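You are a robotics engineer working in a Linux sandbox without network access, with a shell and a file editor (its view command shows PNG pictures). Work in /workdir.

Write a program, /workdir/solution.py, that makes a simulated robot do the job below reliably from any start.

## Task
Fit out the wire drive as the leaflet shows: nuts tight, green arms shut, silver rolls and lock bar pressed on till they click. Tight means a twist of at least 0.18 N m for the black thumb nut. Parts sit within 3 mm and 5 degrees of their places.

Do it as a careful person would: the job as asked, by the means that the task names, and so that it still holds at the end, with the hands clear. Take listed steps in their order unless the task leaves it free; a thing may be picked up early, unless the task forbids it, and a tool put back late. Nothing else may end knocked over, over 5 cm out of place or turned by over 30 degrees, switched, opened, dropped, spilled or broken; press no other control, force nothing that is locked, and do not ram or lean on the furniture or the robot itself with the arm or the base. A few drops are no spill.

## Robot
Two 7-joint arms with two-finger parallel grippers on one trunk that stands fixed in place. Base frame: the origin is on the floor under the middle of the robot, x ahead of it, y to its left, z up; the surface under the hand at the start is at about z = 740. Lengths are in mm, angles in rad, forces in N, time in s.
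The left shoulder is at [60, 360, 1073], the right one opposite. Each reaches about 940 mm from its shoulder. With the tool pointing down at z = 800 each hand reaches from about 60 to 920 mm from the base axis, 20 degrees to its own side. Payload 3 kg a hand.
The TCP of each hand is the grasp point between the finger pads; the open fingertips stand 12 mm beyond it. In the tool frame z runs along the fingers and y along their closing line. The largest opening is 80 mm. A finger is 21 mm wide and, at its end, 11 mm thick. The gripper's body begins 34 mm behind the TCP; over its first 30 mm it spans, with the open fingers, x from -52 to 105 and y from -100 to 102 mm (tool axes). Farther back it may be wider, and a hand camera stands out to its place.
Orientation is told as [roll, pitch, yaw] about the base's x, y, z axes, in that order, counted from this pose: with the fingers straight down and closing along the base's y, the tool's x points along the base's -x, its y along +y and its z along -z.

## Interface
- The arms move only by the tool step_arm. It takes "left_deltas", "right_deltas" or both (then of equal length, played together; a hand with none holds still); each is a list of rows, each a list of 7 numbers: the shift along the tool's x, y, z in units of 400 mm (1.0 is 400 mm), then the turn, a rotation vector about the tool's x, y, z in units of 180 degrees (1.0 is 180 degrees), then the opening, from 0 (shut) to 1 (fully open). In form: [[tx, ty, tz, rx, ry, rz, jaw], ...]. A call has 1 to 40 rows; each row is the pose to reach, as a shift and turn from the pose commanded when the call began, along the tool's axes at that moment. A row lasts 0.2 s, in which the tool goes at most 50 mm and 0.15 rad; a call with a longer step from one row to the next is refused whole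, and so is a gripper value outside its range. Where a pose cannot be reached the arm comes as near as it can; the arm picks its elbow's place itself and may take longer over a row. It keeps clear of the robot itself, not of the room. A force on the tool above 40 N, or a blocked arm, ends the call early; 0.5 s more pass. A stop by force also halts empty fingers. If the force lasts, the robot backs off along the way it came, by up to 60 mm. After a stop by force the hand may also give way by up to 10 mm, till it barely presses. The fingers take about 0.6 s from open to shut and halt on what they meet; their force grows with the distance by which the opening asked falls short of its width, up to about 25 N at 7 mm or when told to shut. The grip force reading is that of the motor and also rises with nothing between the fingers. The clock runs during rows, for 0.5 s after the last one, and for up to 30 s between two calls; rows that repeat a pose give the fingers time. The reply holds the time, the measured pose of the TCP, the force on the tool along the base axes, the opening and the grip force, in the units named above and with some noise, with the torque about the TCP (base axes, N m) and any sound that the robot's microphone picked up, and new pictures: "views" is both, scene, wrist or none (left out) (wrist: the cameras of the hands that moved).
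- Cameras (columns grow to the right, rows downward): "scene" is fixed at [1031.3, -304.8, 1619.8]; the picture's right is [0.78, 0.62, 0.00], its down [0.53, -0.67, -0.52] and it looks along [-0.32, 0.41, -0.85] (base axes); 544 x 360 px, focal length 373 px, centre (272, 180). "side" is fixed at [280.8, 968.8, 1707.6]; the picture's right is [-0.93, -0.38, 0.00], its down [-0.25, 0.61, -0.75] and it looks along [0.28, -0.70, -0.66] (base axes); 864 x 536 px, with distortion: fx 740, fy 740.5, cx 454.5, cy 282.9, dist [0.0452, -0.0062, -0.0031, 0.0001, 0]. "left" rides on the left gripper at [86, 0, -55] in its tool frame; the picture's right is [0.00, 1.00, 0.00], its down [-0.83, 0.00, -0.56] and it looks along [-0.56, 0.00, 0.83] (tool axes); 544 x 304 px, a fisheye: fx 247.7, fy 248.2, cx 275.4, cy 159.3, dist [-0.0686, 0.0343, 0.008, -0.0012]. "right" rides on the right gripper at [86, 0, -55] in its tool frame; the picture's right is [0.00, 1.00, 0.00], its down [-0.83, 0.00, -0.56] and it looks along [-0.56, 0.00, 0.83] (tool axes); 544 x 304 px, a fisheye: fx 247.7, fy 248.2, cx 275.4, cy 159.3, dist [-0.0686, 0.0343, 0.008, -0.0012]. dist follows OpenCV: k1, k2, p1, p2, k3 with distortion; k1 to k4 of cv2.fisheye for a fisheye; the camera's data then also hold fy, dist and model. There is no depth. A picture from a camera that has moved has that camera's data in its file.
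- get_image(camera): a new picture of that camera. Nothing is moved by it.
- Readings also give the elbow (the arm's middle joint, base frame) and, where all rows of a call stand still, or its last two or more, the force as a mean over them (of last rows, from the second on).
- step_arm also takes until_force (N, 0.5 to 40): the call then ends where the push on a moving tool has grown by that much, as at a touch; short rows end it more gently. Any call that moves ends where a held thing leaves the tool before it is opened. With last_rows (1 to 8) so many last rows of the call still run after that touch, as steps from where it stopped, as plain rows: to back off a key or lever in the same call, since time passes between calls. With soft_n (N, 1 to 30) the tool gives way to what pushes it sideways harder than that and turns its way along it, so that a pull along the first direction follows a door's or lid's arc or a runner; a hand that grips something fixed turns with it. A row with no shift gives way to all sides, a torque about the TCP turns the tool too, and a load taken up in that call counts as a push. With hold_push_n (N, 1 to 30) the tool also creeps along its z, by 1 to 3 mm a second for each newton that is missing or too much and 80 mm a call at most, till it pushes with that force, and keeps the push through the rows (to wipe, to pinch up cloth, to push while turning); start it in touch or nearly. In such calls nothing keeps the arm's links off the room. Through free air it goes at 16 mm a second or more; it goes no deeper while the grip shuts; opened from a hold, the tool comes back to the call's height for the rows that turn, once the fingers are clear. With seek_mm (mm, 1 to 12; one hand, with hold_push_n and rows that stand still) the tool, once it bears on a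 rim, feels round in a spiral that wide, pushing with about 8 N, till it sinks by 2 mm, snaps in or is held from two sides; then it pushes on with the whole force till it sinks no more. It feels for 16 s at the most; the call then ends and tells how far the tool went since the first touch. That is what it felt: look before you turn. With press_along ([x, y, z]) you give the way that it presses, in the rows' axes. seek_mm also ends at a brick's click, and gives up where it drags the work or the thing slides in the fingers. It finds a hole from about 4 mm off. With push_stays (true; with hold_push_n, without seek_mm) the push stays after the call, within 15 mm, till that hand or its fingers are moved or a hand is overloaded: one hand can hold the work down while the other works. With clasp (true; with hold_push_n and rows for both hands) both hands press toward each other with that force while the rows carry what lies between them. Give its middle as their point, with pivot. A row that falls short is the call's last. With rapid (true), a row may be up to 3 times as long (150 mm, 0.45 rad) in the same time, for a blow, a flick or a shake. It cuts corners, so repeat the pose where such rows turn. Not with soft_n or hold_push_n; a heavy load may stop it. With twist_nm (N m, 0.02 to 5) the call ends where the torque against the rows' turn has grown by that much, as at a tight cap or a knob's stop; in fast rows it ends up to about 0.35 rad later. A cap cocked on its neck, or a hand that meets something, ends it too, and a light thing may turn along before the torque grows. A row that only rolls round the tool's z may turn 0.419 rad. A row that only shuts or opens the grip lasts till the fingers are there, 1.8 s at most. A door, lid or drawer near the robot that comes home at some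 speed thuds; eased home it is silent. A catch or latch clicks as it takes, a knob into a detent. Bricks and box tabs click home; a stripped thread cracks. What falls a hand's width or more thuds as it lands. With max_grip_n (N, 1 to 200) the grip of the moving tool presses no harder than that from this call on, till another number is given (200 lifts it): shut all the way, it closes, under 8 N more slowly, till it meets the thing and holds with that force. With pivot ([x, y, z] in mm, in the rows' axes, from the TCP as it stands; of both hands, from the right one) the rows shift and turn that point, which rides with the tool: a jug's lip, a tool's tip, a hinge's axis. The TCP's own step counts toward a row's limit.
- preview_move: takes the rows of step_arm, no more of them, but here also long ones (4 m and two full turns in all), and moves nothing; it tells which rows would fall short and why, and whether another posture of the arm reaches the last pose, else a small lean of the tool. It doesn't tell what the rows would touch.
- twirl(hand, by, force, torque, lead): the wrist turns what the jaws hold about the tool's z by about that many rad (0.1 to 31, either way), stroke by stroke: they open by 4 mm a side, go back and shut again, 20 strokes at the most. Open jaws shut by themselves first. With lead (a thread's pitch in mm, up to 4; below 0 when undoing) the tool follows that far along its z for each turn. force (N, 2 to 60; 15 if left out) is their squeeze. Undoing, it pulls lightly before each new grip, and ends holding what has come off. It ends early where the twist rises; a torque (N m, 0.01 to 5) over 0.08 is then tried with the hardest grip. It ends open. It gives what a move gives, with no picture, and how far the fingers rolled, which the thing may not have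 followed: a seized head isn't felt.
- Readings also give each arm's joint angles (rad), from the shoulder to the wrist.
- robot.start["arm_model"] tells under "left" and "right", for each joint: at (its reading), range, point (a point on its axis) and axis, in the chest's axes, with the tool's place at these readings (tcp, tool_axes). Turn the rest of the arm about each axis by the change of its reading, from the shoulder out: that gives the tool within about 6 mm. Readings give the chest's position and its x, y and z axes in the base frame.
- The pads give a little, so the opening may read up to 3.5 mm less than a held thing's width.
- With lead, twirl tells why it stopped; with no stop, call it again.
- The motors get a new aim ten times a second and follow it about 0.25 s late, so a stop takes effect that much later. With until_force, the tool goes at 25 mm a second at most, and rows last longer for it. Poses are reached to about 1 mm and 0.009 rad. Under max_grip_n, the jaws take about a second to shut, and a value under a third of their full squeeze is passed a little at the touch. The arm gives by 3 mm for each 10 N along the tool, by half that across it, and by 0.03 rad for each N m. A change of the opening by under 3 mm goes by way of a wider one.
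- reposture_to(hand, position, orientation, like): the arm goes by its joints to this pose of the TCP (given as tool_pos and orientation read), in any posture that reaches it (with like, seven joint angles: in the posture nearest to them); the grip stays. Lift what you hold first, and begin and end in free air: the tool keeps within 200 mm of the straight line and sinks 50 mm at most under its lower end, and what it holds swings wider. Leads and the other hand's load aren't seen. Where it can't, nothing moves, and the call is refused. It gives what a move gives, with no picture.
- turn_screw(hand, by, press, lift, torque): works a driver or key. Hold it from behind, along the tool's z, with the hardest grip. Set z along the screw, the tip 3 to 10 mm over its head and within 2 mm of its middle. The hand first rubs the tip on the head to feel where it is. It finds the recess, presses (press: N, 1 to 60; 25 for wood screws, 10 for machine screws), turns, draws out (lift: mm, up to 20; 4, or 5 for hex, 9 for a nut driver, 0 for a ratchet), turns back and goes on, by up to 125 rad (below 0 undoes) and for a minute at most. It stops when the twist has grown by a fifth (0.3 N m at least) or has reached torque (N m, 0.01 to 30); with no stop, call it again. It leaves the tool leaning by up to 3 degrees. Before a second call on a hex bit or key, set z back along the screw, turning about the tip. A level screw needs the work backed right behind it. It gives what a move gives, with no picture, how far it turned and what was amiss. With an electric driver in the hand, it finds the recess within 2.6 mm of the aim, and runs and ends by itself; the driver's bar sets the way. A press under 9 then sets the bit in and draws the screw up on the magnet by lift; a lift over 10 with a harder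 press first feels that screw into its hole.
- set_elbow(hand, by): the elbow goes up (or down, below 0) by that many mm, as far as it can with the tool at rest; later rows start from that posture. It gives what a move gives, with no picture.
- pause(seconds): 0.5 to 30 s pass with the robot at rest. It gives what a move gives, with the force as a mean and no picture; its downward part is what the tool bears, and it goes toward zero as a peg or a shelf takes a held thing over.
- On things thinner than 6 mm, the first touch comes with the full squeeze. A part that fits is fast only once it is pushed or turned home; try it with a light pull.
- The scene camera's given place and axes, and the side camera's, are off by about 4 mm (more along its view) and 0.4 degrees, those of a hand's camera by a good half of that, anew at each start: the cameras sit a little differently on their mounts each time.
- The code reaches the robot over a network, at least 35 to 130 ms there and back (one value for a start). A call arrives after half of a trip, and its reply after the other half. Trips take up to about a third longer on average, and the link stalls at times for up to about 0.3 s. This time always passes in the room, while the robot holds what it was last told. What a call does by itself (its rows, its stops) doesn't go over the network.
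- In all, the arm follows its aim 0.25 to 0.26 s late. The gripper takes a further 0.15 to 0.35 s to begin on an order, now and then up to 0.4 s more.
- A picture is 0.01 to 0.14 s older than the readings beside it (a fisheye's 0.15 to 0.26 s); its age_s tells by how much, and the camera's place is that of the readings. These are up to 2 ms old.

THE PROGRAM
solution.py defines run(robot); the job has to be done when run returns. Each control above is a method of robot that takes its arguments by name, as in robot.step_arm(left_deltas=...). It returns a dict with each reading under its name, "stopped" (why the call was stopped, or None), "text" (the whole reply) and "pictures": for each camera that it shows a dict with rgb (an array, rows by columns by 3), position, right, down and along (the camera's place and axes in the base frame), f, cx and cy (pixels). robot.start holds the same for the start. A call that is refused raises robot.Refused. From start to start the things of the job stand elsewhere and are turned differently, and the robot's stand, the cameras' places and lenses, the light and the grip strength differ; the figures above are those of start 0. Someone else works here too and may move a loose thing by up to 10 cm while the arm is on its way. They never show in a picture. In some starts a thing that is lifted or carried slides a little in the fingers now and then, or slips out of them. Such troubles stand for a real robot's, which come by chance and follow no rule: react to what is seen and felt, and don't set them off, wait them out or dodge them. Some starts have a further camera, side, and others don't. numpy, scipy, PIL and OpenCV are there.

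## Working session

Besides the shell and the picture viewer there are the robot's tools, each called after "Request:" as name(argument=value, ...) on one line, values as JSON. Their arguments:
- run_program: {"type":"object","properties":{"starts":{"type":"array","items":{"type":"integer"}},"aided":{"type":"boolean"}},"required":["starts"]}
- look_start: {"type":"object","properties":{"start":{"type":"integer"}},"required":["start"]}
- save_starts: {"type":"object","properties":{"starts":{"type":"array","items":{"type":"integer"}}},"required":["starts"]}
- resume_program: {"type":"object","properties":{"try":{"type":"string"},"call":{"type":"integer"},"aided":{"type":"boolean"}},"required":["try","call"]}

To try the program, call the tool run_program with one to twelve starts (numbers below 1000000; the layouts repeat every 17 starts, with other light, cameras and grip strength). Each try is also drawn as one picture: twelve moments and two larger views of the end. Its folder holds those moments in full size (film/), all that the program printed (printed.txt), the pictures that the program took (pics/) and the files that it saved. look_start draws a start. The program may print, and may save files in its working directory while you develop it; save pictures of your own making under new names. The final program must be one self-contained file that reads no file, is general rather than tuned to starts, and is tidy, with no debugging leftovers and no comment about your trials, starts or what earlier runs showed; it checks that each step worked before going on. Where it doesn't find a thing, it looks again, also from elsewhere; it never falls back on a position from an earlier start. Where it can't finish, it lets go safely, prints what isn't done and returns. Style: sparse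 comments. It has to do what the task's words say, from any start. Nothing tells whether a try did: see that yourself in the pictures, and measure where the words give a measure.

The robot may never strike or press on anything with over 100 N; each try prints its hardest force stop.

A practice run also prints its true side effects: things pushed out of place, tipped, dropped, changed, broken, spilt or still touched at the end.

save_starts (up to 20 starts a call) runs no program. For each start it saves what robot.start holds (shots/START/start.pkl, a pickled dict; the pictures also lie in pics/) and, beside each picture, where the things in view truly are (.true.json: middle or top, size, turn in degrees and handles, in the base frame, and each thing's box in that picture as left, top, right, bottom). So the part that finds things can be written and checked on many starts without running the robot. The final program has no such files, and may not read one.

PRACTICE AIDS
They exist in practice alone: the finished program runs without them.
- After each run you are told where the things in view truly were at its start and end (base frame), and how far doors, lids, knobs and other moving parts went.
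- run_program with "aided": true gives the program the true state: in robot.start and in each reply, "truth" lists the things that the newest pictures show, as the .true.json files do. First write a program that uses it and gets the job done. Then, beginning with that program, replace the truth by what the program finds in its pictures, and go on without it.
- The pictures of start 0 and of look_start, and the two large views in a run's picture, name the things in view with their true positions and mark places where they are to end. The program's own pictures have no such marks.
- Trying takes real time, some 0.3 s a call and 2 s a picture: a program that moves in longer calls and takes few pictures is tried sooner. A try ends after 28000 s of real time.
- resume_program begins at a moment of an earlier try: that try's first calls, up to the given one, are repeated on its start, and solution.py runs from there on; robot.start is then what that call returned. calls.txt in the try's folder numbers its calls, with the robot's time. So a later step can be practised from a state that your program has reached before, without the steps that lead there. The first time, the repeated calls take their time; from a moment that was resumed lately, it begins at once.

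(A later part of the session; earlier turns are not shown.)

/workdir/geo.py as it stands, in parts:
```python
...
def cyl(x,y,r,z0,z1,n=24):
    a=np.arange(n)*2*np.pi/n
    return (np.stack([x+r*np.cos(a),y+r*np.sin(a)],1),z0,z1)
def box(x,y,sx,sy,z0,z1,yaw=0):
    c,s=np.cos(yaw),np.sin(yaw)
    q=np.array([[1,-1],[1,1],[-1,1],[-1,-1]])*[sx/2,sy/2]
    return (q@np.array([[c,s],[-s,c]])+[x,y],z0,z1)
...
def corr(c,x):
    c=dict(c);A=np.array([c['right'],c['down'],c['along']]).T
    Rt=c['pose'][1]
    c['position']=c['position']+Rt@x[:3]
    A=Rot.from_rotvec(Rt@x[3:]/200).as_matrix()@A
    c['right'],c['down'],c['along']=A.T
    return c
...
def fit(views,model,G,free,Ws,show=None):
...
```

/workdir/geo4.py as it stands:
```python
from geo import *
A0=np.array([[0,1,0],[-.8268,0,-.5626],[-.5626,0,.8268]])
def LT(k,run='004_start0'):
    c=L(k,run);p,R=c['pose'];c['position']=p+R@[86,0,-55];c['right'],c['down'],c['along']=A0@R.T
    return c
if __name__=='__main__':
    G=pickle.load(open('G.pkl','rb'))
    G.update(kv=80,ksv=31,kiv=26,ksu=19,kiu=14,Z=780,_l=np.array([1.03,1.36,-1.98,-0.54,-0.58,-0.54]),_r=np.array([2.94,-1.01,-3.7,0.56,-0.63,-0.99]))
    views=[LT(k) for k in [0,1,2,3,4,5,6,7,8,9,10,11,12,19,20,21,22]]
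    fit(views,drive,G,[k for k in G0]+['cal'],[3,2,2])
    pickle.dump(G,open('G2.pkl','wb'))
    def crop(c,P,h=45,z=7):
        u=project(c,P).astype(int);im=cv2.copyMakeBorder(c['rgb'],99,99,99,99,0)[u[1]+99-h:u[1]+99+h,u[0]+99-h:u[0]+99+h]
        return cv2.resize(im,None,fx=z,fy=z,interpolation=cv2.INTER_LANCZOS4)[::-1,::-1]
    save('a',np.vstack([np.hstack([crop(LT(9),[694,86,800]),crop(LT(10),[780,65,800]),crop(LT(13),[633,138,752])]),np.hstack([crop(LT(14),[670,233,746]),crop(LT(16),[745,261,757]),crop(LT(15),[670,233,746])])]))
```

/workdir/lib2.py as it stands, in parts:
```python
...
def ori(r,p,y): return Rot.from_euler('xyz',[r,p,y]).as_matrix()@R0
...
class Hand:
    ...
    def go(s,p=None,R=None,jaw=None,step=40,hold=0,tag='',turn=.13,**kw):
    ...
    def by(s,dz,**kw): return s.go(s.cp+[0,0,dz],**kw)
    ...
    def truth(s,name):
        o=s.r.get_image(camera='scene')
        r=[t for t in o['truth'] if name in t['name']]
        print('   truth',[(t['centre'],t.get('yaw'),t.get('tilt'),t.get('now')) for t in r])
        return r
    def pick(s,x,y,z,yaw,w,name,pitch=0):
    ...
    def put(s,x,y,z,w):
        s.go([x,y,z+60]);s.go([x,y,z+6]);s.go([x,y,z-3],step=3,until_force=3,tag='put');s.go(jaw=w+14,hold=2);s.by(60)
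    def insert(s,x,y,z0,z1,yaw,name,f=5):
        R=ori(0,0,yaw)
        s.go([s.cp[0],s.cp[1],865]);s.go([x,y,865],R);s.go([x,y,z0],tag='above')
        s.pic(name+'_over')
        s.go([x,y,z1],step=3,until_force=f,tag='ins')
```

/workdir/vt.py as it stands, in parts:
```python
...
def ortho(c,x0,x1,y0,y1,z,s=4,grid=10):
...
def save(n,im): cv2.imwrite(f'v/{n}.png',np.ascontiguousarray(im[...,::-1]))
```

```bash
cd /workdir && cat lib2.py > solution.py; cat >> solution.py <<'E'
def run(robot):
    L=Hand(robot,'left');Rr=Hand(robot,'right')
    Rr.go([450,-450,1000])
    L.go([600,280,900])
    for n,(x,y,yaw),ty in [('blue',(817,384,-59),130)]:
        L.pick(x,y,769,np.radians(yaw),12,n)
        for dx,dy,seek in [(1.5,0,0),(0,1.5,0),(2.5,0,0),(0,2.5,0),(2.5,2,1)]:
            L.go([L.cp[0],L.cp[1],840]);L.go([715+dx,ty+dy,840],ori(0,0,-np.pi/2));L.go([715+dx,ty+dy,822]);L.go([715+dx,ty+dy,800],step=3,until_force=4,tag=f'ins {dx} {dy}')
            if seek: L.go(hold=2,hold_push_n=8,seek_mm=5,tag='seek')
            else: L.go(hold=6,hold_push_n=8,tag='push')
            L.truth(n)
        L.go(jaw=26,hold=2,tag='open');L.by(50);L.truth(n)
    for s in (1,-1):
        piv=np.array([760,50+s*92])
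        def h(a):
            a=np.radians(a);c,q=np.cos(a),np.sin(a)
            u,v=-24.5,-56
            t=np.array([56,-24.5])/61.1*15.5
            u,v=u+t[0],v+t[1]
            return np.r_[piv+[u*c-v*q,s*(u*q+v*c)],803]
        R=ori(0,-0.17 if s<0 else 0,-0.3)
        L.go([770,h(50)[1],860],R,jaw=0)
        L.go([*h(50)[:2],830])
        L.go(h(50),tag='at pin')
        for a in [45,38,28,18,13,9,6,4,2,0,-2,-4,-6]:
            L.go(h(a),hold=3,tag=f'arm {a}')
            if np.linalg.norm(L.last['left_wrist_force'])>14: break
        L.go(h(8));L.by(50);L.truth('arm')
    L.go(R=ori(0,0,0))
    L.pick(604,-101,755,0.5,40,'silver0')
    L.insert(735.4,86,818,795,0,'silver0')
    for f in (5,10,15,20,25,30):
        L.go(hold=4,hold_push_n=f,tag=f'push {f}');L.truth('silver')
    L.go(jaw=48,hold=2,tag='open');L.by(50);L.truth('silver')
    L.go([600,300,900])
    Rr.go([650,-200,900])
    Rr.pick(821,-116,754,np.radians(-112+180),22,'bar')
    Rr.go([600,-100,860]);Rr.go([600,50,860],ori(0,0,np.pi/2));Rr.put(600,50,754,22)
    Rr.go([500,-300,950])
    t=L.truth('bar')[0]
    L.go([600,150,880],ori(0,0,-np.pi/2))
    L.pick(*t['centre'][:2],755,-np.pi/2,22,'bar2')
    L.insert(778.9,50,838,810,-np.pi/2,'bar2')
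    for f in (5,10,15,20,25,30):
        L.go(hold=4,hold_push_n=f,tag=f'push {f}');L.truth('bar')
    L.go(jaw=36,hold=2,tag='open');L.by(50);L.truth('bar')
E
```

```text
(no output)
```

Request:
run_program(starts=[0], aided=true)

```text
start 0: the program ran to its end; ended at 200 s after 157 calls; force stops 0; side effects: none; picture: runs/011_start0/film.png
truly, at the start (base frame, mm): gold drive roll middle [670.0, 233.0, 746.0], turned -106.0 degrees; gold drive roll middle [651.0, 325.0, 746.0], turned -126.0 degrees; blue wire guide middle [817.0, 384.0, 757.0], turned -59.0 degrees; yellow wire guide middle [809.0, 328.0, 757.0], turned -64.0 degrees; white wire guide middle [745.0, 261.0, 757.0], turned -56.0 degrees; black thumb nut middle [633.0, 138.0, 752.0], turned -82.0 degrees; silver pressure roll middle [604.0, -101.0, 746.0], turned -110.0 degrees; black thumb nut middle [898.0, 238.0, 752.0], turned -95.0 degrees; silver pressure roll middle [640.0, -203.0, 746.0], turned -99.0 degrees; red lock bar middle [821.0, -116.0, 748.0], turned -112.0 degrees; right pressure arm middle [789.0, -12.0, 787.0], turned to 45.0 degrees (shut 0.0, open 45.0); left pressure arm middle [789.0, 112.0, 787.0], turned to 45.0 degrees (shut 0.0, open 45.0)
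truly, at the end (base frame, mm): gold drive roll middle [670.0, 233.0, 746.0], turned -106.0 degrees; gold drive roll middle [651.0, 325.0, 746.0], turned -126.0 degrees; blue wire guide middle [715.0, 128.0, 797.0], turned -90.0 degrees; yellow wire guide middle [809.0, 328.0, 757.0], turned -64.0 degrees; white wire guide middle [745.0, 261.0, 757.0], turned -56.0 degrees; black thumb nut middle [633.0, 138.0, 752.0], turned -82.0 degrees; silver pressure roll middle [736.0, 86.0, 792.0], turned -137.0 degrees; black thumb nut middle [898.0, 238.0, 752.0], turned -95.0 degrees; silver pressure roll middle [640.0, -203.0, 746.0], turned -99.0 degrees; red lock bar middle [779.0, 50.0, 812.0], turned -89.0 degrees; right pressure arm middle [759.0, 0.0, 787.0], turned to -0.0 degrees (shut 0.0, open 45.0); left pressure arm middle [759.0, 100.0, 787.0], turned to 0.2 degrees (shut 0.0, open 45.0); leaflet middle [1028.0, -37.0, 873.0], turned -88.0 degrees
truly, parts that move: right pressure arm turns from 0 (shut) to 45 (open) degrees: 45 at the start, -0 to 45 on the way, -0 at the end; left pressure arm turns from 0 (shut) to 45 (open) degrees: 45 at the start, -0 to 45 on the way, 0.2 at the end
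 -0.4] T [0.0, 0.02, 0.03] o 35.7 0.0  
149.2 grip [ 820.1 -116.8  754.2] [0.001, 0.002, 1.183] F [0.4, 0.4, 0.1] T [-0.01, 0.01, 0.0] o 21.7 25.5  
150.6 lift [ 821.9 -115.1  814.4] [0.001, 0.0, 1.183] F [-0.9, 0.3, 0.8] T [0.0, 0.0, 0.02] o 21.7 24.7  
159.6 put [601.9  49.6 762.3] [-0.012, 0.002, 1.572] F [1.4, -0.2, 0.3] T [-0.01, -0.08, 0.03] o 21.7 24.7 stopped in row 2 (right hand): the force on the tool changed by as much as was asked; the  
   truth [([601.0, 50.0, 748.0], -89.0, 0, None)]
175.4 down [600.9  50.3 762.7] [0.009, 0.002, -1.566] F [0.3, -0.3, -0.5] T [0.0, -0.01, 0.01] o 36.1 0.0 stopped in row 3 (left hand): the force on the tool changed by as much as was asked; the c 
176.9 grip [600.7  50.5 763.1] [0.003, -0.003, -1.576] F [1.7, 0.3, 1.4] T [-0.06, -0.01, 0.0] o 21.6 24.6  
178.3 lift [600.9  50.1 815. ] [0.002, -0.003, -1.575] F [-0.3, 0.0, -0.1] T [0.03, 0.0, 0.02] o 21.6 24.9  
183.5 above [778.6  49.6 837.2] [-0.003, -0.003, -1.569] F [0.3, 0.3, 0.1] T [0.01, 0.0, 0.0] o 21.6 25.0  
186.2 ins [778.9  49.7 827.1] [-0.005, -0.003, -1.569] F [0.5, 0.0, -0.5] T [-0.06, 0.06, 0.04] o 21.6 24.8 stopped in row 6 (left hand): the force on the tool changed by as much as was asked; the c ['heard: snap']
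187.8 push 5 [779.   49.7 827.1] [-0.007, -0.005, -1.569] F [-5.4, 0.8, 5.3] T [-0.04, 0.14, -0.04] o 21.6 25.3  
   truth [([779.0, 50.0, 812.0], -89.0, 0, None)]
189.5 push 10 [779.   49.7 827.1] [-0.005, -0.003, -1.567] F [-7.7, 1.4, 11.1] T [0.03, 0.15, 0.0] o 21.6 24.9  
   truth [([779.0, 50.0, 812.0], -89.0, 0, None)]
191.2 push 15 [779.   49.7 827. ] [-0.005, -0.003, -1.567] F [-10.0, 4.1, 15.0] T [0.03, 0.17, 0.01] o 21.6 24.7  
   truth [([779.0, 50.0, 812.0], -89.0, 0, None)]
192.8 push 20 [779.   49.7 827. ] [-0.005, -0.004, -1.569] F [-12.5, 4.2, 20.1] T [0.06, 0.24, -0.02] o 21.6 25.1  
   truth [([779.0, 50.0, 812.0], -89.0, 0, None)]
194.5 push 25 [779.   49.7 827. ] [-0.004, -0.004, -1.569] F [-15.2, 5.1, 24.7] T [0.12, 0.31, 0.01] o 21.6 24.8  
   truth [([779.0, 50.0, 812.0], -89.0, 0, None)]
196.2 push 30 [779.   49.7 826.9] [-0.003, -0.005, -1.567] F [-18.2, 6.5, 28.9] T [0.12, 0.28, 0.01] o 21.6 25.0  
   truth [([779.0, 50.0, 812.0], -89.0, 0, None)]
198.7 open [778.9  49.8 826.9] [-0.003, -0.004, -1.567] F [-0.5, 0.2, -0.4] T [-0.02, -0.02, 0.0] o 36.4 0.0  
200.1 !! [779.7  49.4 858.9] [-0.003, -0.005, -1.567] F [-0.4, 0.2, 0.4] T [0.0, -0.03, -0.03] o 36.4 0.1  
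   truth [([779.0, 50.0, 812.0], -89.0, 0, None)]
```

```bash
cd /workdir; sed 's/stopped in row \([0-9]*\) (left hand): the force on the tool changed.*the c/TOUCH/' runs/011*/printed.txt | cut -c1-300 | head -78
```

```text
0.0 start [ 523.1  293.9 1090.5] [0.0, 0.0, 0.0] F [0.1, -0.2, -0.7] T [-0.02, -0.01, 0.0] o 80.0 0.0  
0.0 start [ 617.5 -213.2 1080.4] [0.0, 0.0, 0.0] F [0.9, 0.5, -0.8] T [-0.01, -0.01, 0.0] o 80.0 0.1  
11.8 down [816.6 384.7 768.5] [-0.004, 0.002, -1.03] F [-0.7, 0.1, 0.1] T [0.0, 0.01, -0.04] o 26.6 0.1  
13.4 grip [816.7 384.7 768.8] [-0.002, 0.002, -1.03] F [1.0, -0.5, 0.6] T [-0.03, 0.01, 0.04] o 11.4 25.1  
14.8 lift [816.5 384.5 827.5] [-0.004, 0.002, -1.03] F [0.6, 0.1, -0.3] T [0.03, 0.02, -0.02] o 11.4 24.6  
21.2 ins 1.5 0 [716.8 129.6 816.9] [0.002, 0.0, -1.569] F [-0.3, 0.4, 0.1] T [0.01, 0.02, 0.0] o 11.4 25.2 TOUCH 
23.2 push [716.  129.2 815.3] [-0.002, 0.0, -1.569] F [-5.5, 1.0, 7.7] T [-0.02, 0.13, -0.01] o 11.4 25.4  
   truth [([716.0, 128.0, 803.0], -90.0, 1, None)]
24.2 !! [717.1 129.  835.5] [0.002, 0.0, -1.569] F [0.0, -0.3, 0.3] T [0.01, -0.01, 0.01] o 11.4 25.0  
27.3 ins 0 1.5 [715.  132.3 817.7] [0.002, 0.0, -1.569] F [0.7, -0.9, -0.4] T [0.01, 0.02, 0.01] o 11.4 25.5 TOUCH 
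29.2 push [715.5 131.9 817.6] [0.007, 0.002, -1.569] F [0.6, 0.6, 8.0] T [0.12, -0.03, 0.01] o 11.4 24.5  
   truth [([716.0, 131.0, 806.0], -90.0, 0, None)]
30.1 !! [715.5 134.3 834.4] [0.002, 0.0, -1.567] F [-0.1, -0.2, -0.4] T [0.05, -0.05, 0.02] o 11.4 24.9  
33.2 ins 2.5 0 [717.9 128.7 817.9] [0.002, 0.0, -1.578] F [0.2, -0.3, 0.4] T [0.0, -0.01, 0.0] o 11.4 25.0 TOUCH 
35.2 push [718.2 128.6 817.8] [0.007, 0.0, -1.576] F [-1.3, 1.1, 8.1] T [0.04, 0.0, 0.0] o 11.4 25.1  
   truth [([718.0, 128.0, 806.0], -90.0, 0, None)]
36.1 !! [716.3 130.1 835.2] [0.0, 0.002, -1.576] F [0.7, 0.0, -1.0] T [-0.01, 0.02, 0.02] o 11.4 24.8  
39.0 ins 0 2.5 [716.2 131.3 817.8] [0.002, 0.002, -1.569] F [0.4, -0.1, 0.7] T [-0.02, 0.0, 0.03] o 11.4 25.1 TOUCH 
41.0 push [716.5 131.4 817.7] [0.005, 0.002, -1.569] F [-0.7, -0.3, 8.7] T [0.11, 0.0, -0.01] o 11.4 25.0  
   truth [([716.0, 131.0, 806.0], -90.0, 0, None)]
41.9 !! [716.3 132.5 834.7] [0.0, 0.002, -1.569] F [-0.2, 0.0, -0.3] T [-0.04, 0.02, 0.03] o 11.4 24.7  
44.8 ins 2.5 2 [717.9 131.9 817.9] [0.002, 0.002, -1.569] F [-0.5, -0.1, 0.7] T [0.02, 0.0, 0.01] o 11.4 24.9 TOUCH 
49.3 seek [715.4 128.8 808.9] [0.0, 0.002, -1.571] F [-0.1, 0.3, 0.5] T [0.01, -0.01, 0.02] o 11.4 24.8 stopped in row 3 (left hand): it sank and bears again, or is held from two sides; the comm ['the left tool went since the first touch: [-3.1, -2.6, -9.0]']
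   truth [([715.0, 128.0, 797.0], -90.0, 0, None)]
50.8 open [715.4 128.7 808.9] [0.0, 0.002, -1.571] F [-0.3, 0.3, 0.2] T [-0.01, 0.03, 0.01] o 26.5 0.0  
   truth [([715.0, 128.0, 797.0], -90.0, 0, None)]
57.6 at pin [799.9  95.4 803.6] [0.0, 0.0, -0.304] F [-0.3, 0.5, -0.2] T [-0.01, 0.0, 0.0] o 0.0 18.0  
59.0 arm 45 [796.3  91.5 803.6] [0.0, 0.0, -0.305] F [0.4, 0.9, 0.0] T [0.02, 0.0, 0.02] o 0.0 18.6  
60.3 arm 38 [789.   86.2 803.4] [0.0, 0.0, -0.304] F [1.7, -1.6, -0.4] T [-0.01, -0.02, 0.03] o 0.0 18.0  
61.7 arm 28 [780.2  82.1 803.4] [0.0, 0.0, -0.305] F [0.9, 0.8, 0.4] T [0.03, -0.01, 0.02] o 0.0 18.6  
63.1 arm 18 [770.5  79.2 803.2] [0.0, 0.0, -0.305] F [0.0, -1.0, 0.6] T [-0.05, -0.01, 0.01] o 0.0 18.2  
64.5 arm 13 [764.4  79.  803. ] [0.0, 0.0, -0.305] F [-0.1, -0.2, 0.3] T [0.01, -0.02, 0.0] o 0.0 18.7  
65.9 arm 9 [759.7  78.7 803. ] [0.0, 0.0, -0.305] F [-0.3, 0.6, -0.3] T [0.03, -0.02, 0.02] o 0.0 18.5  
67.3 arm 6 [757.   79.4 803.9] [0.0, 0.0, -0.304] F [-0.5, -0.8, 0.6] T [-0.02, 0.0, -0.01] o 0.0 18.0  
68.6 arm 4 [754.5  78.7 803.1] [0.0, 0.0, -0.305] F [0.1, 0.3, -0.3] T [-0.02, 0.01, 0.0] o 0.0 17.5  
70.0 arm 2 [752.5  78.9 802.5] [0.0, 0.0, -0.304] F [-0.3, -0.4, 0.2] T [0.02, -0.05, 0.0] o 0.0 18.4  
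71.4 arm 0 [749.8  79.3 802.1] [0.0, 0.0, -0.306] F [0.0, -0.5, -0.3] T [-0.05, -0.02, -0.01] o 0.0 17.9  
72.8 arm -2 [749.3  79.6 802.1] [0.0, -0.006, -0.304] F [4.9, -2.8, -1.2] T [0.03, -0.04, 0.02] o 0.0 17.6  
74.2 arm -4 [749.4  79.6 802. ] [-0.002, -0.012, -0.304] F [17.7, -5.4, -6.3] T [-0.06, -0.18, -0.04] o 0.0 18.3  
74.9 !! [754.6  80.6 803.4] [0.0, 0.0, -0.306] F [0.4, 0.1, -0.4] T [-0.01, 0.04, 0.02] o 0.0 18.3  
   truth [([759.0, 100.0, 787.0], None, None, -0.0), ([789.0, -12.0, 787.0], None, None, 45.0)]
80.1 at pin [800.3   6.5 802.7] [0.0, -0.168, -0.295] F [-0.7, -0.2, -0.4] T [0.02, -0.02, 0.01] o 0.0 18.9  
81.5 arm 45 [795.8   9.4 803.3] [0.0, -0.168, -0.295] F [-0.6, -0.5, 0.3] T [-0.01, -0.03, 0.0] o 0.0 18.6  
82.9 arm 38 [790.   13.7 803.7] [0.0, -0.168, -0.293] F [-0.2, 0.2, -0.1] T [-0.03, -0.02, 0.03] o 0.0 17.6  
84.3 arm 28 [780.2  17.8 803.1] [0.0, -0.168, -0.293] F [2.1, 0.8, -0.3] T [0.01, -0.03, 0.02] o 0.0 17.9  
85.6 arm 18 [770.5  21.1 803.4] [0.0, -0.168, -0.293] F [-0.3, -0.5, 0.4] T [-0.05, 0.02, 0.0] o 0.0 18.7  
87.0 arm 13 [764.3  20.9 803.1] [0.0, -0.17, -0.293] F [1.4, -1.6, 0.4] T [0.03, -0.05, 0.0] o 0.0 18.3  
88.4 arm 9 [760.4  20.6 803.3] [0.0, -0.17, -0.293] F [2.6, -2.4, -0.1] T [-0.03, 0.02, 0.04] o 0.0 18.1  
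89.8 arm 6 [756.3  20.  803.2] [0.0, -0.17, -0.293] F [2.5, -2.0, -0.7] T [-0.03, -0.02, 0.04] o 0.0 18.3  
91.2 arm 4 [754.4  19.8 803.2] [0.0, -0.17, -0.293] F [1.5, -2.6, 0.6] T [0.01, -0.02, 0.08] o 0.0 18.5  
92.6 arm 2 [752.7  21.4 803.4] [0.0, -0.17, -0.295] F [-0.6, 0.0, -0.4] T [0.03, 0.0, -0.01] o 0.0 18.6  
94.0 arm 0 [750.9  20.4 803.1] [0.0, -0.17, -0.293] F [1.8, 0.8, -1.5] T [0.01, 0.02, -0.03] o 0.0 17.8  
95.3 arm -2 [749.4  20.6 802.8] [0.002, -0.172, -0.291] F [8.7, -0.4, -2.1] T [0.0, -0.1, 0.04] o 0.0 18.5  
96.7 arm -4 [748.6  20.8 802.7] [0.002, -0.174, -0.288] F [13.1, 0.9, -2.9] T [0.04, -0.1, 0.09] o 0.0 18.6  
98.1 arm -6 [746.6  21.3 802.7] [0.005, -0.18, -0.284] F [23.3, 2.9, -5.0] T [0.05, -0.19, 0.17] o 0.0 17.7  
99.0 !! [751.7  17.4 802.6] [0.0, -0.168, -0.295] F [-0.7, 0.5, 0.9] T [0.02, -0.02, 0.0] o 0.0 17.7  
   truth [([759.0, 0.0, 787.0], None, None, -0.0), ([759.0, 100.0, 787.0], None, None, -0.0)]
108.5 down [ 604.4 -101.8  754.8] [0.0, -0.003, 0.496] F [0.1, 0.1, 1.3] T [0.01, 0.0, 0.04] o 54.0 0.1  
110.1 grip [ 604.4 -101.8  754.8] [0.002, -0.003, 0.496] F [-0.2, -1.0, -0.5] T [0.0, 0.0, 0.03] o 38.8 25.6  
111.5 lift [ 603.  -100.7  814.9] [0.0, -0.003, 0.496] F [-0.4, 0.7, -1.7] T [0.01, 0.04, 0.0] o 38.8 24.5  
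117.4 above [734.7  86.4 817.5] [0.002, 0.002, 0.009] F [-0.6, 0.6, -1.4] T [0.01, 0.03, -0.02] o 38.8 25.1  
120.7 ins [735.6  86.  801.3] [0.002, 0.0, 0.009] F [-1.4, -0.1, -0.3] T [-0.04, -0.06, -0.01] o 38.8 25.2 TOUCH ['heard: snap']
122.2 push 5 [735.6  86.  801.3] [0.002, 0.0, 0.009] F [1.7, -1.5, 3.5] T [0.0, 0.0, 0.0] o 38.8 24.9  
   truth [([735.0, 86.0, 792.0], -138.0, 0, None), ([640.0, -203.0, 746.0], -99.0, 0, None)]
123.9 push 10 [735.6  86.  801.3] [0.002, 0.0, 0.01] F [-0.9, -0.1, 8.4] T [0.07, 0.07, 0.07] o 38.8 24.6  
   truth [([736.0, 86.0, 792.0], -138.0, 0, None), ([640.0, -203.0, 746.0], -99.0, 0, None)]
125.6 push 15 [735.9  85.9 801.3] [0.0, -0.002, 0.012] F [-4.3, 0.0, 13.9] T [0.0, 0.07, 0.14] o 38.8 25.3  
   truth [([736.0, 86.0, 792.0], -137.0, 0, None), ([640.0, -203.0, 746.0], -99.0, 0, None)]
127.3 push 20 [736.6  85.8 799.4] [-0.002, -0.005, 0.011] F [-3.6, 0.9, 17.9] T [0.05, -0.01, 0.09] o 39.5 24.9  
   truth [([736.0, 86.0, 792.0], -137.0, 0, None), ([640.0, -203.0, 746.0], -99.0, 0, None)]
128.9 push 25 [737.2  85.4 798.2] [-0.002, -0.007, 0.015] F [-6.0, 0.9, 24.5] T [0.08, 0.05, 0.18] o 39.2 25.1  
   truth [([737.0, 86.0, 792.0], -137.0, 0, None), ([640.0, -203.0, 746.0], -99.0, 0, None)]
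130.6 push 30 [737.5  85.3 798.1] [-0.002, -0.009, 0.017] F [-7.0, 0.9, 30.4] T [0.12, 0.04, 0.46] o 39.2 24.8  
   truth [([737.0, 85.0, 792.0], -136.0, 0, None), ([640.0, -203.0, 746.0], -99.0, 0, None)]
133.1 open [737.2  85.4 798.1] [-0.002, -0.007, 0.015] F [-0.1, -0.4, 0.0] T [0.0, -0.01, 0.0] o 48.3 0.1  
134.7 !! [735.7  86.8 830.1] [0.0, 0.002, 0.005] F [0.3, 0.4, -0.1] T [0.03, -0.02, 0.01] o 48.3 0.0  
   truth [([736.0, 86.0, 792.0], -137.0, 0, None), ([640.0, -203.0, 746.0], -99.0, 0, None)]
147.6 down [ 820.1 -116.8  754.2] [0.001, 0.002, 1.183] F [0.1, 0.3, -0.4] T [0.0, 0.02, 0.03] o 35.7 0.0  
```

```bash
cd /workdir && cat > geo5.py <<'E'
from geo4 import *
G=pickle.load(open('G2.pkl','rb'))
G.update(kv=78,ksv=31,kiv=26,ksu=19,kiu=14)
views=[LT(k) for k in [0,1,3,5,6,7,9,12,19,20]]
fit(views,drive,G,['ku','kv','ksu','ksv','kh','kiu','kiv'],[2,2])
pickle.dump(G,open('G2.pkl','wb'))
# flange, base and loose parts
def m2(g):
    M=[(box(760+g['fu'],50,g['fsu'],g['fsv'],740,740+g['fh']),'t'),(box(747,50,184,229,780-g['pt'],780),'b')]
    return M
G.update(fu=-25,fsu=90,fsv=270,fh=3,pt=10)
def nut(g): return [(cyl(g['x'],g['y'],g['r'],740+g['z0'],764),'tsb'),(cyl(g['x'],g['y'],g['r2'],740,740+g['z2']),'tb'),(cyl(g['x'],g['y'],g['r3'],763.9,764),'tn')]
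G.update(x=633,y=138,r=14,z0=10,r2=11,z2=2,r3=3.2)
fit([LT(13),LT(7),LT(12)],nut,G,['x','y','r','z0','r2','r3'],[3,2])
def roll(g): return [(cyl(g['x'],g['y'],g['r'],740,752,48),'tsb'),(cyl(g['x'],g['y'],g['r3'],751.9,752),'tn')]
G.update(x=670,y=233,r=20,r3=8.5);fit([LT(14),LT(15)],roll,G,['x','y','r','r3'],[3,2])
G.update(x=604,y=-101,r=20,r3=5);fit([LT(17),LT(18)],roll,G,['x','y','r','r3'],[4,3,2])
save('a',np.hstack([ortho(corr(LT(9,'003_start0') if 0 else LT(22),G['_r']),640,860,-130,0,743,4),ortho(corr(LT(16),G['_l']),640,860,120,250,743,4)]))
E
python3 geo5.py; python3 -c "
import pickle,numpy as np
np.set_printoptions(precision=3,suppress=True,linewidth=200)
for s in range(0,17,2):
    d=pickle.load(open(f'shots/{s}/start.pkl','rb'))
    for h in ('left','right'):
        c=d['pictures'][h];print(s,h,c['position']-d[h+'_tool_pos'],c['along'],c['f'],c['cx'],c['cy'],c.get('model'),c['rgb'].shape,d['arm_model'][h]['point'][0])
"
```

```text
2 14179 0.203 [ 1.21  1.37 -2.1  -0.53 -0.56 -0.51] [ 2.89 -0.97 -4.3   0.68 -0.46 -0.98]
2 14060 0.203 [ 1.21  1.37 -2.1  -0.53 -0.56 -0.51] [ 2.89 -0.97 -4.3   0.68 -0.46 -0.98]
{'ku': -45.16, 'kv': 77.82, 'ksu': 18.65, 'ksv': 30.69, 'kh': 9.21, 'kiu': 13.99, 'kiv': 25.9}
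3 259 0.251 [ 1.21  1.37 -2.1  -0.53 -0.56 -0.51] [ 2.89 -0.97 -4.3   0.68 -0.46 -0.98]
2 263 0.214 [ 1.21  1.37 -2.1  -0.53 -0.56 -0.51] [ 2.89 -0.97 -4.3   0.68 -0.46 -0.98]
{'x': 633.23, 'y': 137.57, 'r': 14.05, 'z0': 10.72, 'r2': 11.32, 'r3': 2.97}
3 194 0.18 [ 1.21  1.37 -2.1  -0.53 -0.56 -0.51] [ 2.89 -0.97 -4.3   0.68 -0.46 -0.98]
2 195 0.162 [ 1.21  1.37 -2.1  -0.53 -0.56 -0.51] [ 2.89 -0.97 -4.3   0.68 -0.46 -0.98]
{'x': 669.74, 'y': 232.66, 'r': 19.48, 'r3': 8.84}
4 191 0.309 [ 1.21  1.37 -2.1  -0.53 -0.56 -0.51] [ 2.89 -0.97 -4.3   0.68 -0.46 -0.98]
3 191 0.171 [ 1.21  1.37 -2.1  -0.53 -0.56 -0.51] [ 2.89 -0.97 -4.3   0.68 -0.46 -0.98]
2 191 0.153 [ 1.21  1.37 -2.1  -0.53 -0.56 -0.51] [ 2.89 -0.97 -4.3   0.68 -0.46 -0.98]
{'x': 604.11, 'y': -101.01, 'r': 19.61, 'r3': 5.43}
0 left [-85.8  -1.   53.8] [ 0.563 -0.    -0.827] 247.7 275.4 159.3 fisheye (304, 544, 3) [60.0, 360.0, 0.0]
0 right [-86.5   0.1  55. ] [ 0.563 -0.    -0.827] 247.7 275.4 159.3 fisheye (304, 544, 3) [60.0, -360.0, 0.0]
2 left [-85.   -0.4  53.6] [ 0.561 -0.    -0.828] 247.7 275.4 159.3 fisheye (304, 544, 3) [60.0, 360.0, 0.0]
2 right [-86.   -0.9  54.9] [ 0.561 -0.    -0.828] 247.7 275.4 159.3 fisheye (304, 544, 3) [60.0, -360.0, 0.0]
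4 left [-85.1   0.3  54.3] [ 0.561  0.    -0.828] 247.7 275.4 159.3 fisheye (304, 544, 3) [60.0, 360.0, 0.0]
4 right [-85.2  -0.3  54.9] [ 0.561 -0.    -0.828] 247.7 275.4 159.3 fisheye (304, 544, 3) [60.0, -360.0, 0.0]
6 left [-86.5  -0.4  53.7] [ 0.562 -0.001 -0.827] 247.7 275.4 159.3 fisheye (304, 544, 3) [60.0, 360.0, 0.0]
6 right [-85.8   0.8  55.2] [ 0.562 -0.001 -0.827] 247.7 275.4 159.3 fisheye (304, 544, 3) [60.0, -360.0, 0.0]
8 left [-86.3  -0.9  53.9] [ 0.562  0.    -0.827] 247.7 275.4 159.3 fisheye (304, 544, 3) [60.0, 360.0, 0.0]
8 right [-86.3   0.5  54.9] [ 0.562  0.    -0.827] 247.7 275.4 159.3 fisheye (304, 544, 3) [60.0, -360.0, 0.0]
10 left [-85.   -1.1  53.7] [ 0.561 -0.    -0.828] 247.7 275.4 159.3 fisheye (304, 544, 3) [60.0, 360.0, 0.0]
10 right [-86.3  -0.8  54.7] [ 0.562 -0.001 -0.827] 247.7 275.4 159.3 fisheye (304, 544, 3) [60.0, -360.0, 0.0]
12 left [-85.1  -0.1  54.1] [ 0.563  0.001 -0.826] 247.7 275.4 159.3 fisheye (304, 544, 3) [60.0, 360.0, 0.0]
12 right [-85.9  -0.4  55.1] [ 0.563  0.001 -0.827] 247.7 275.4 159.3 fisheye (304, 544, 3) [60.0, -360.0, 0.0]
14 left [-85.6  -0.7  53.7] [ 0.561  0.001 -0.828] 247.7 275.4 159.3 fisheye (304, 544, 3) [60.0, 360.0, 0.0]
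14 right [-86.5   0.4  54.8] [ 0.562  0.001 -0.827] 247.7 275.4 159.3 fisheye (304, 544, 3) [60.0, -360.0, 0.0]
16 left [-85.9   0.7  53.8] [ 0.562 -0.001 -0.827] 247.7 275.4 159.3 fisheye (304, 544, 3) [60.0, 360.0, 0.0]
16 right [-85.    0.3  54.8] [ 0.563 -0.001 -0.827] 247.7 275.4 159.3 fisheye (304, 544, 3) [60.0, -360.0, 0.0]
```

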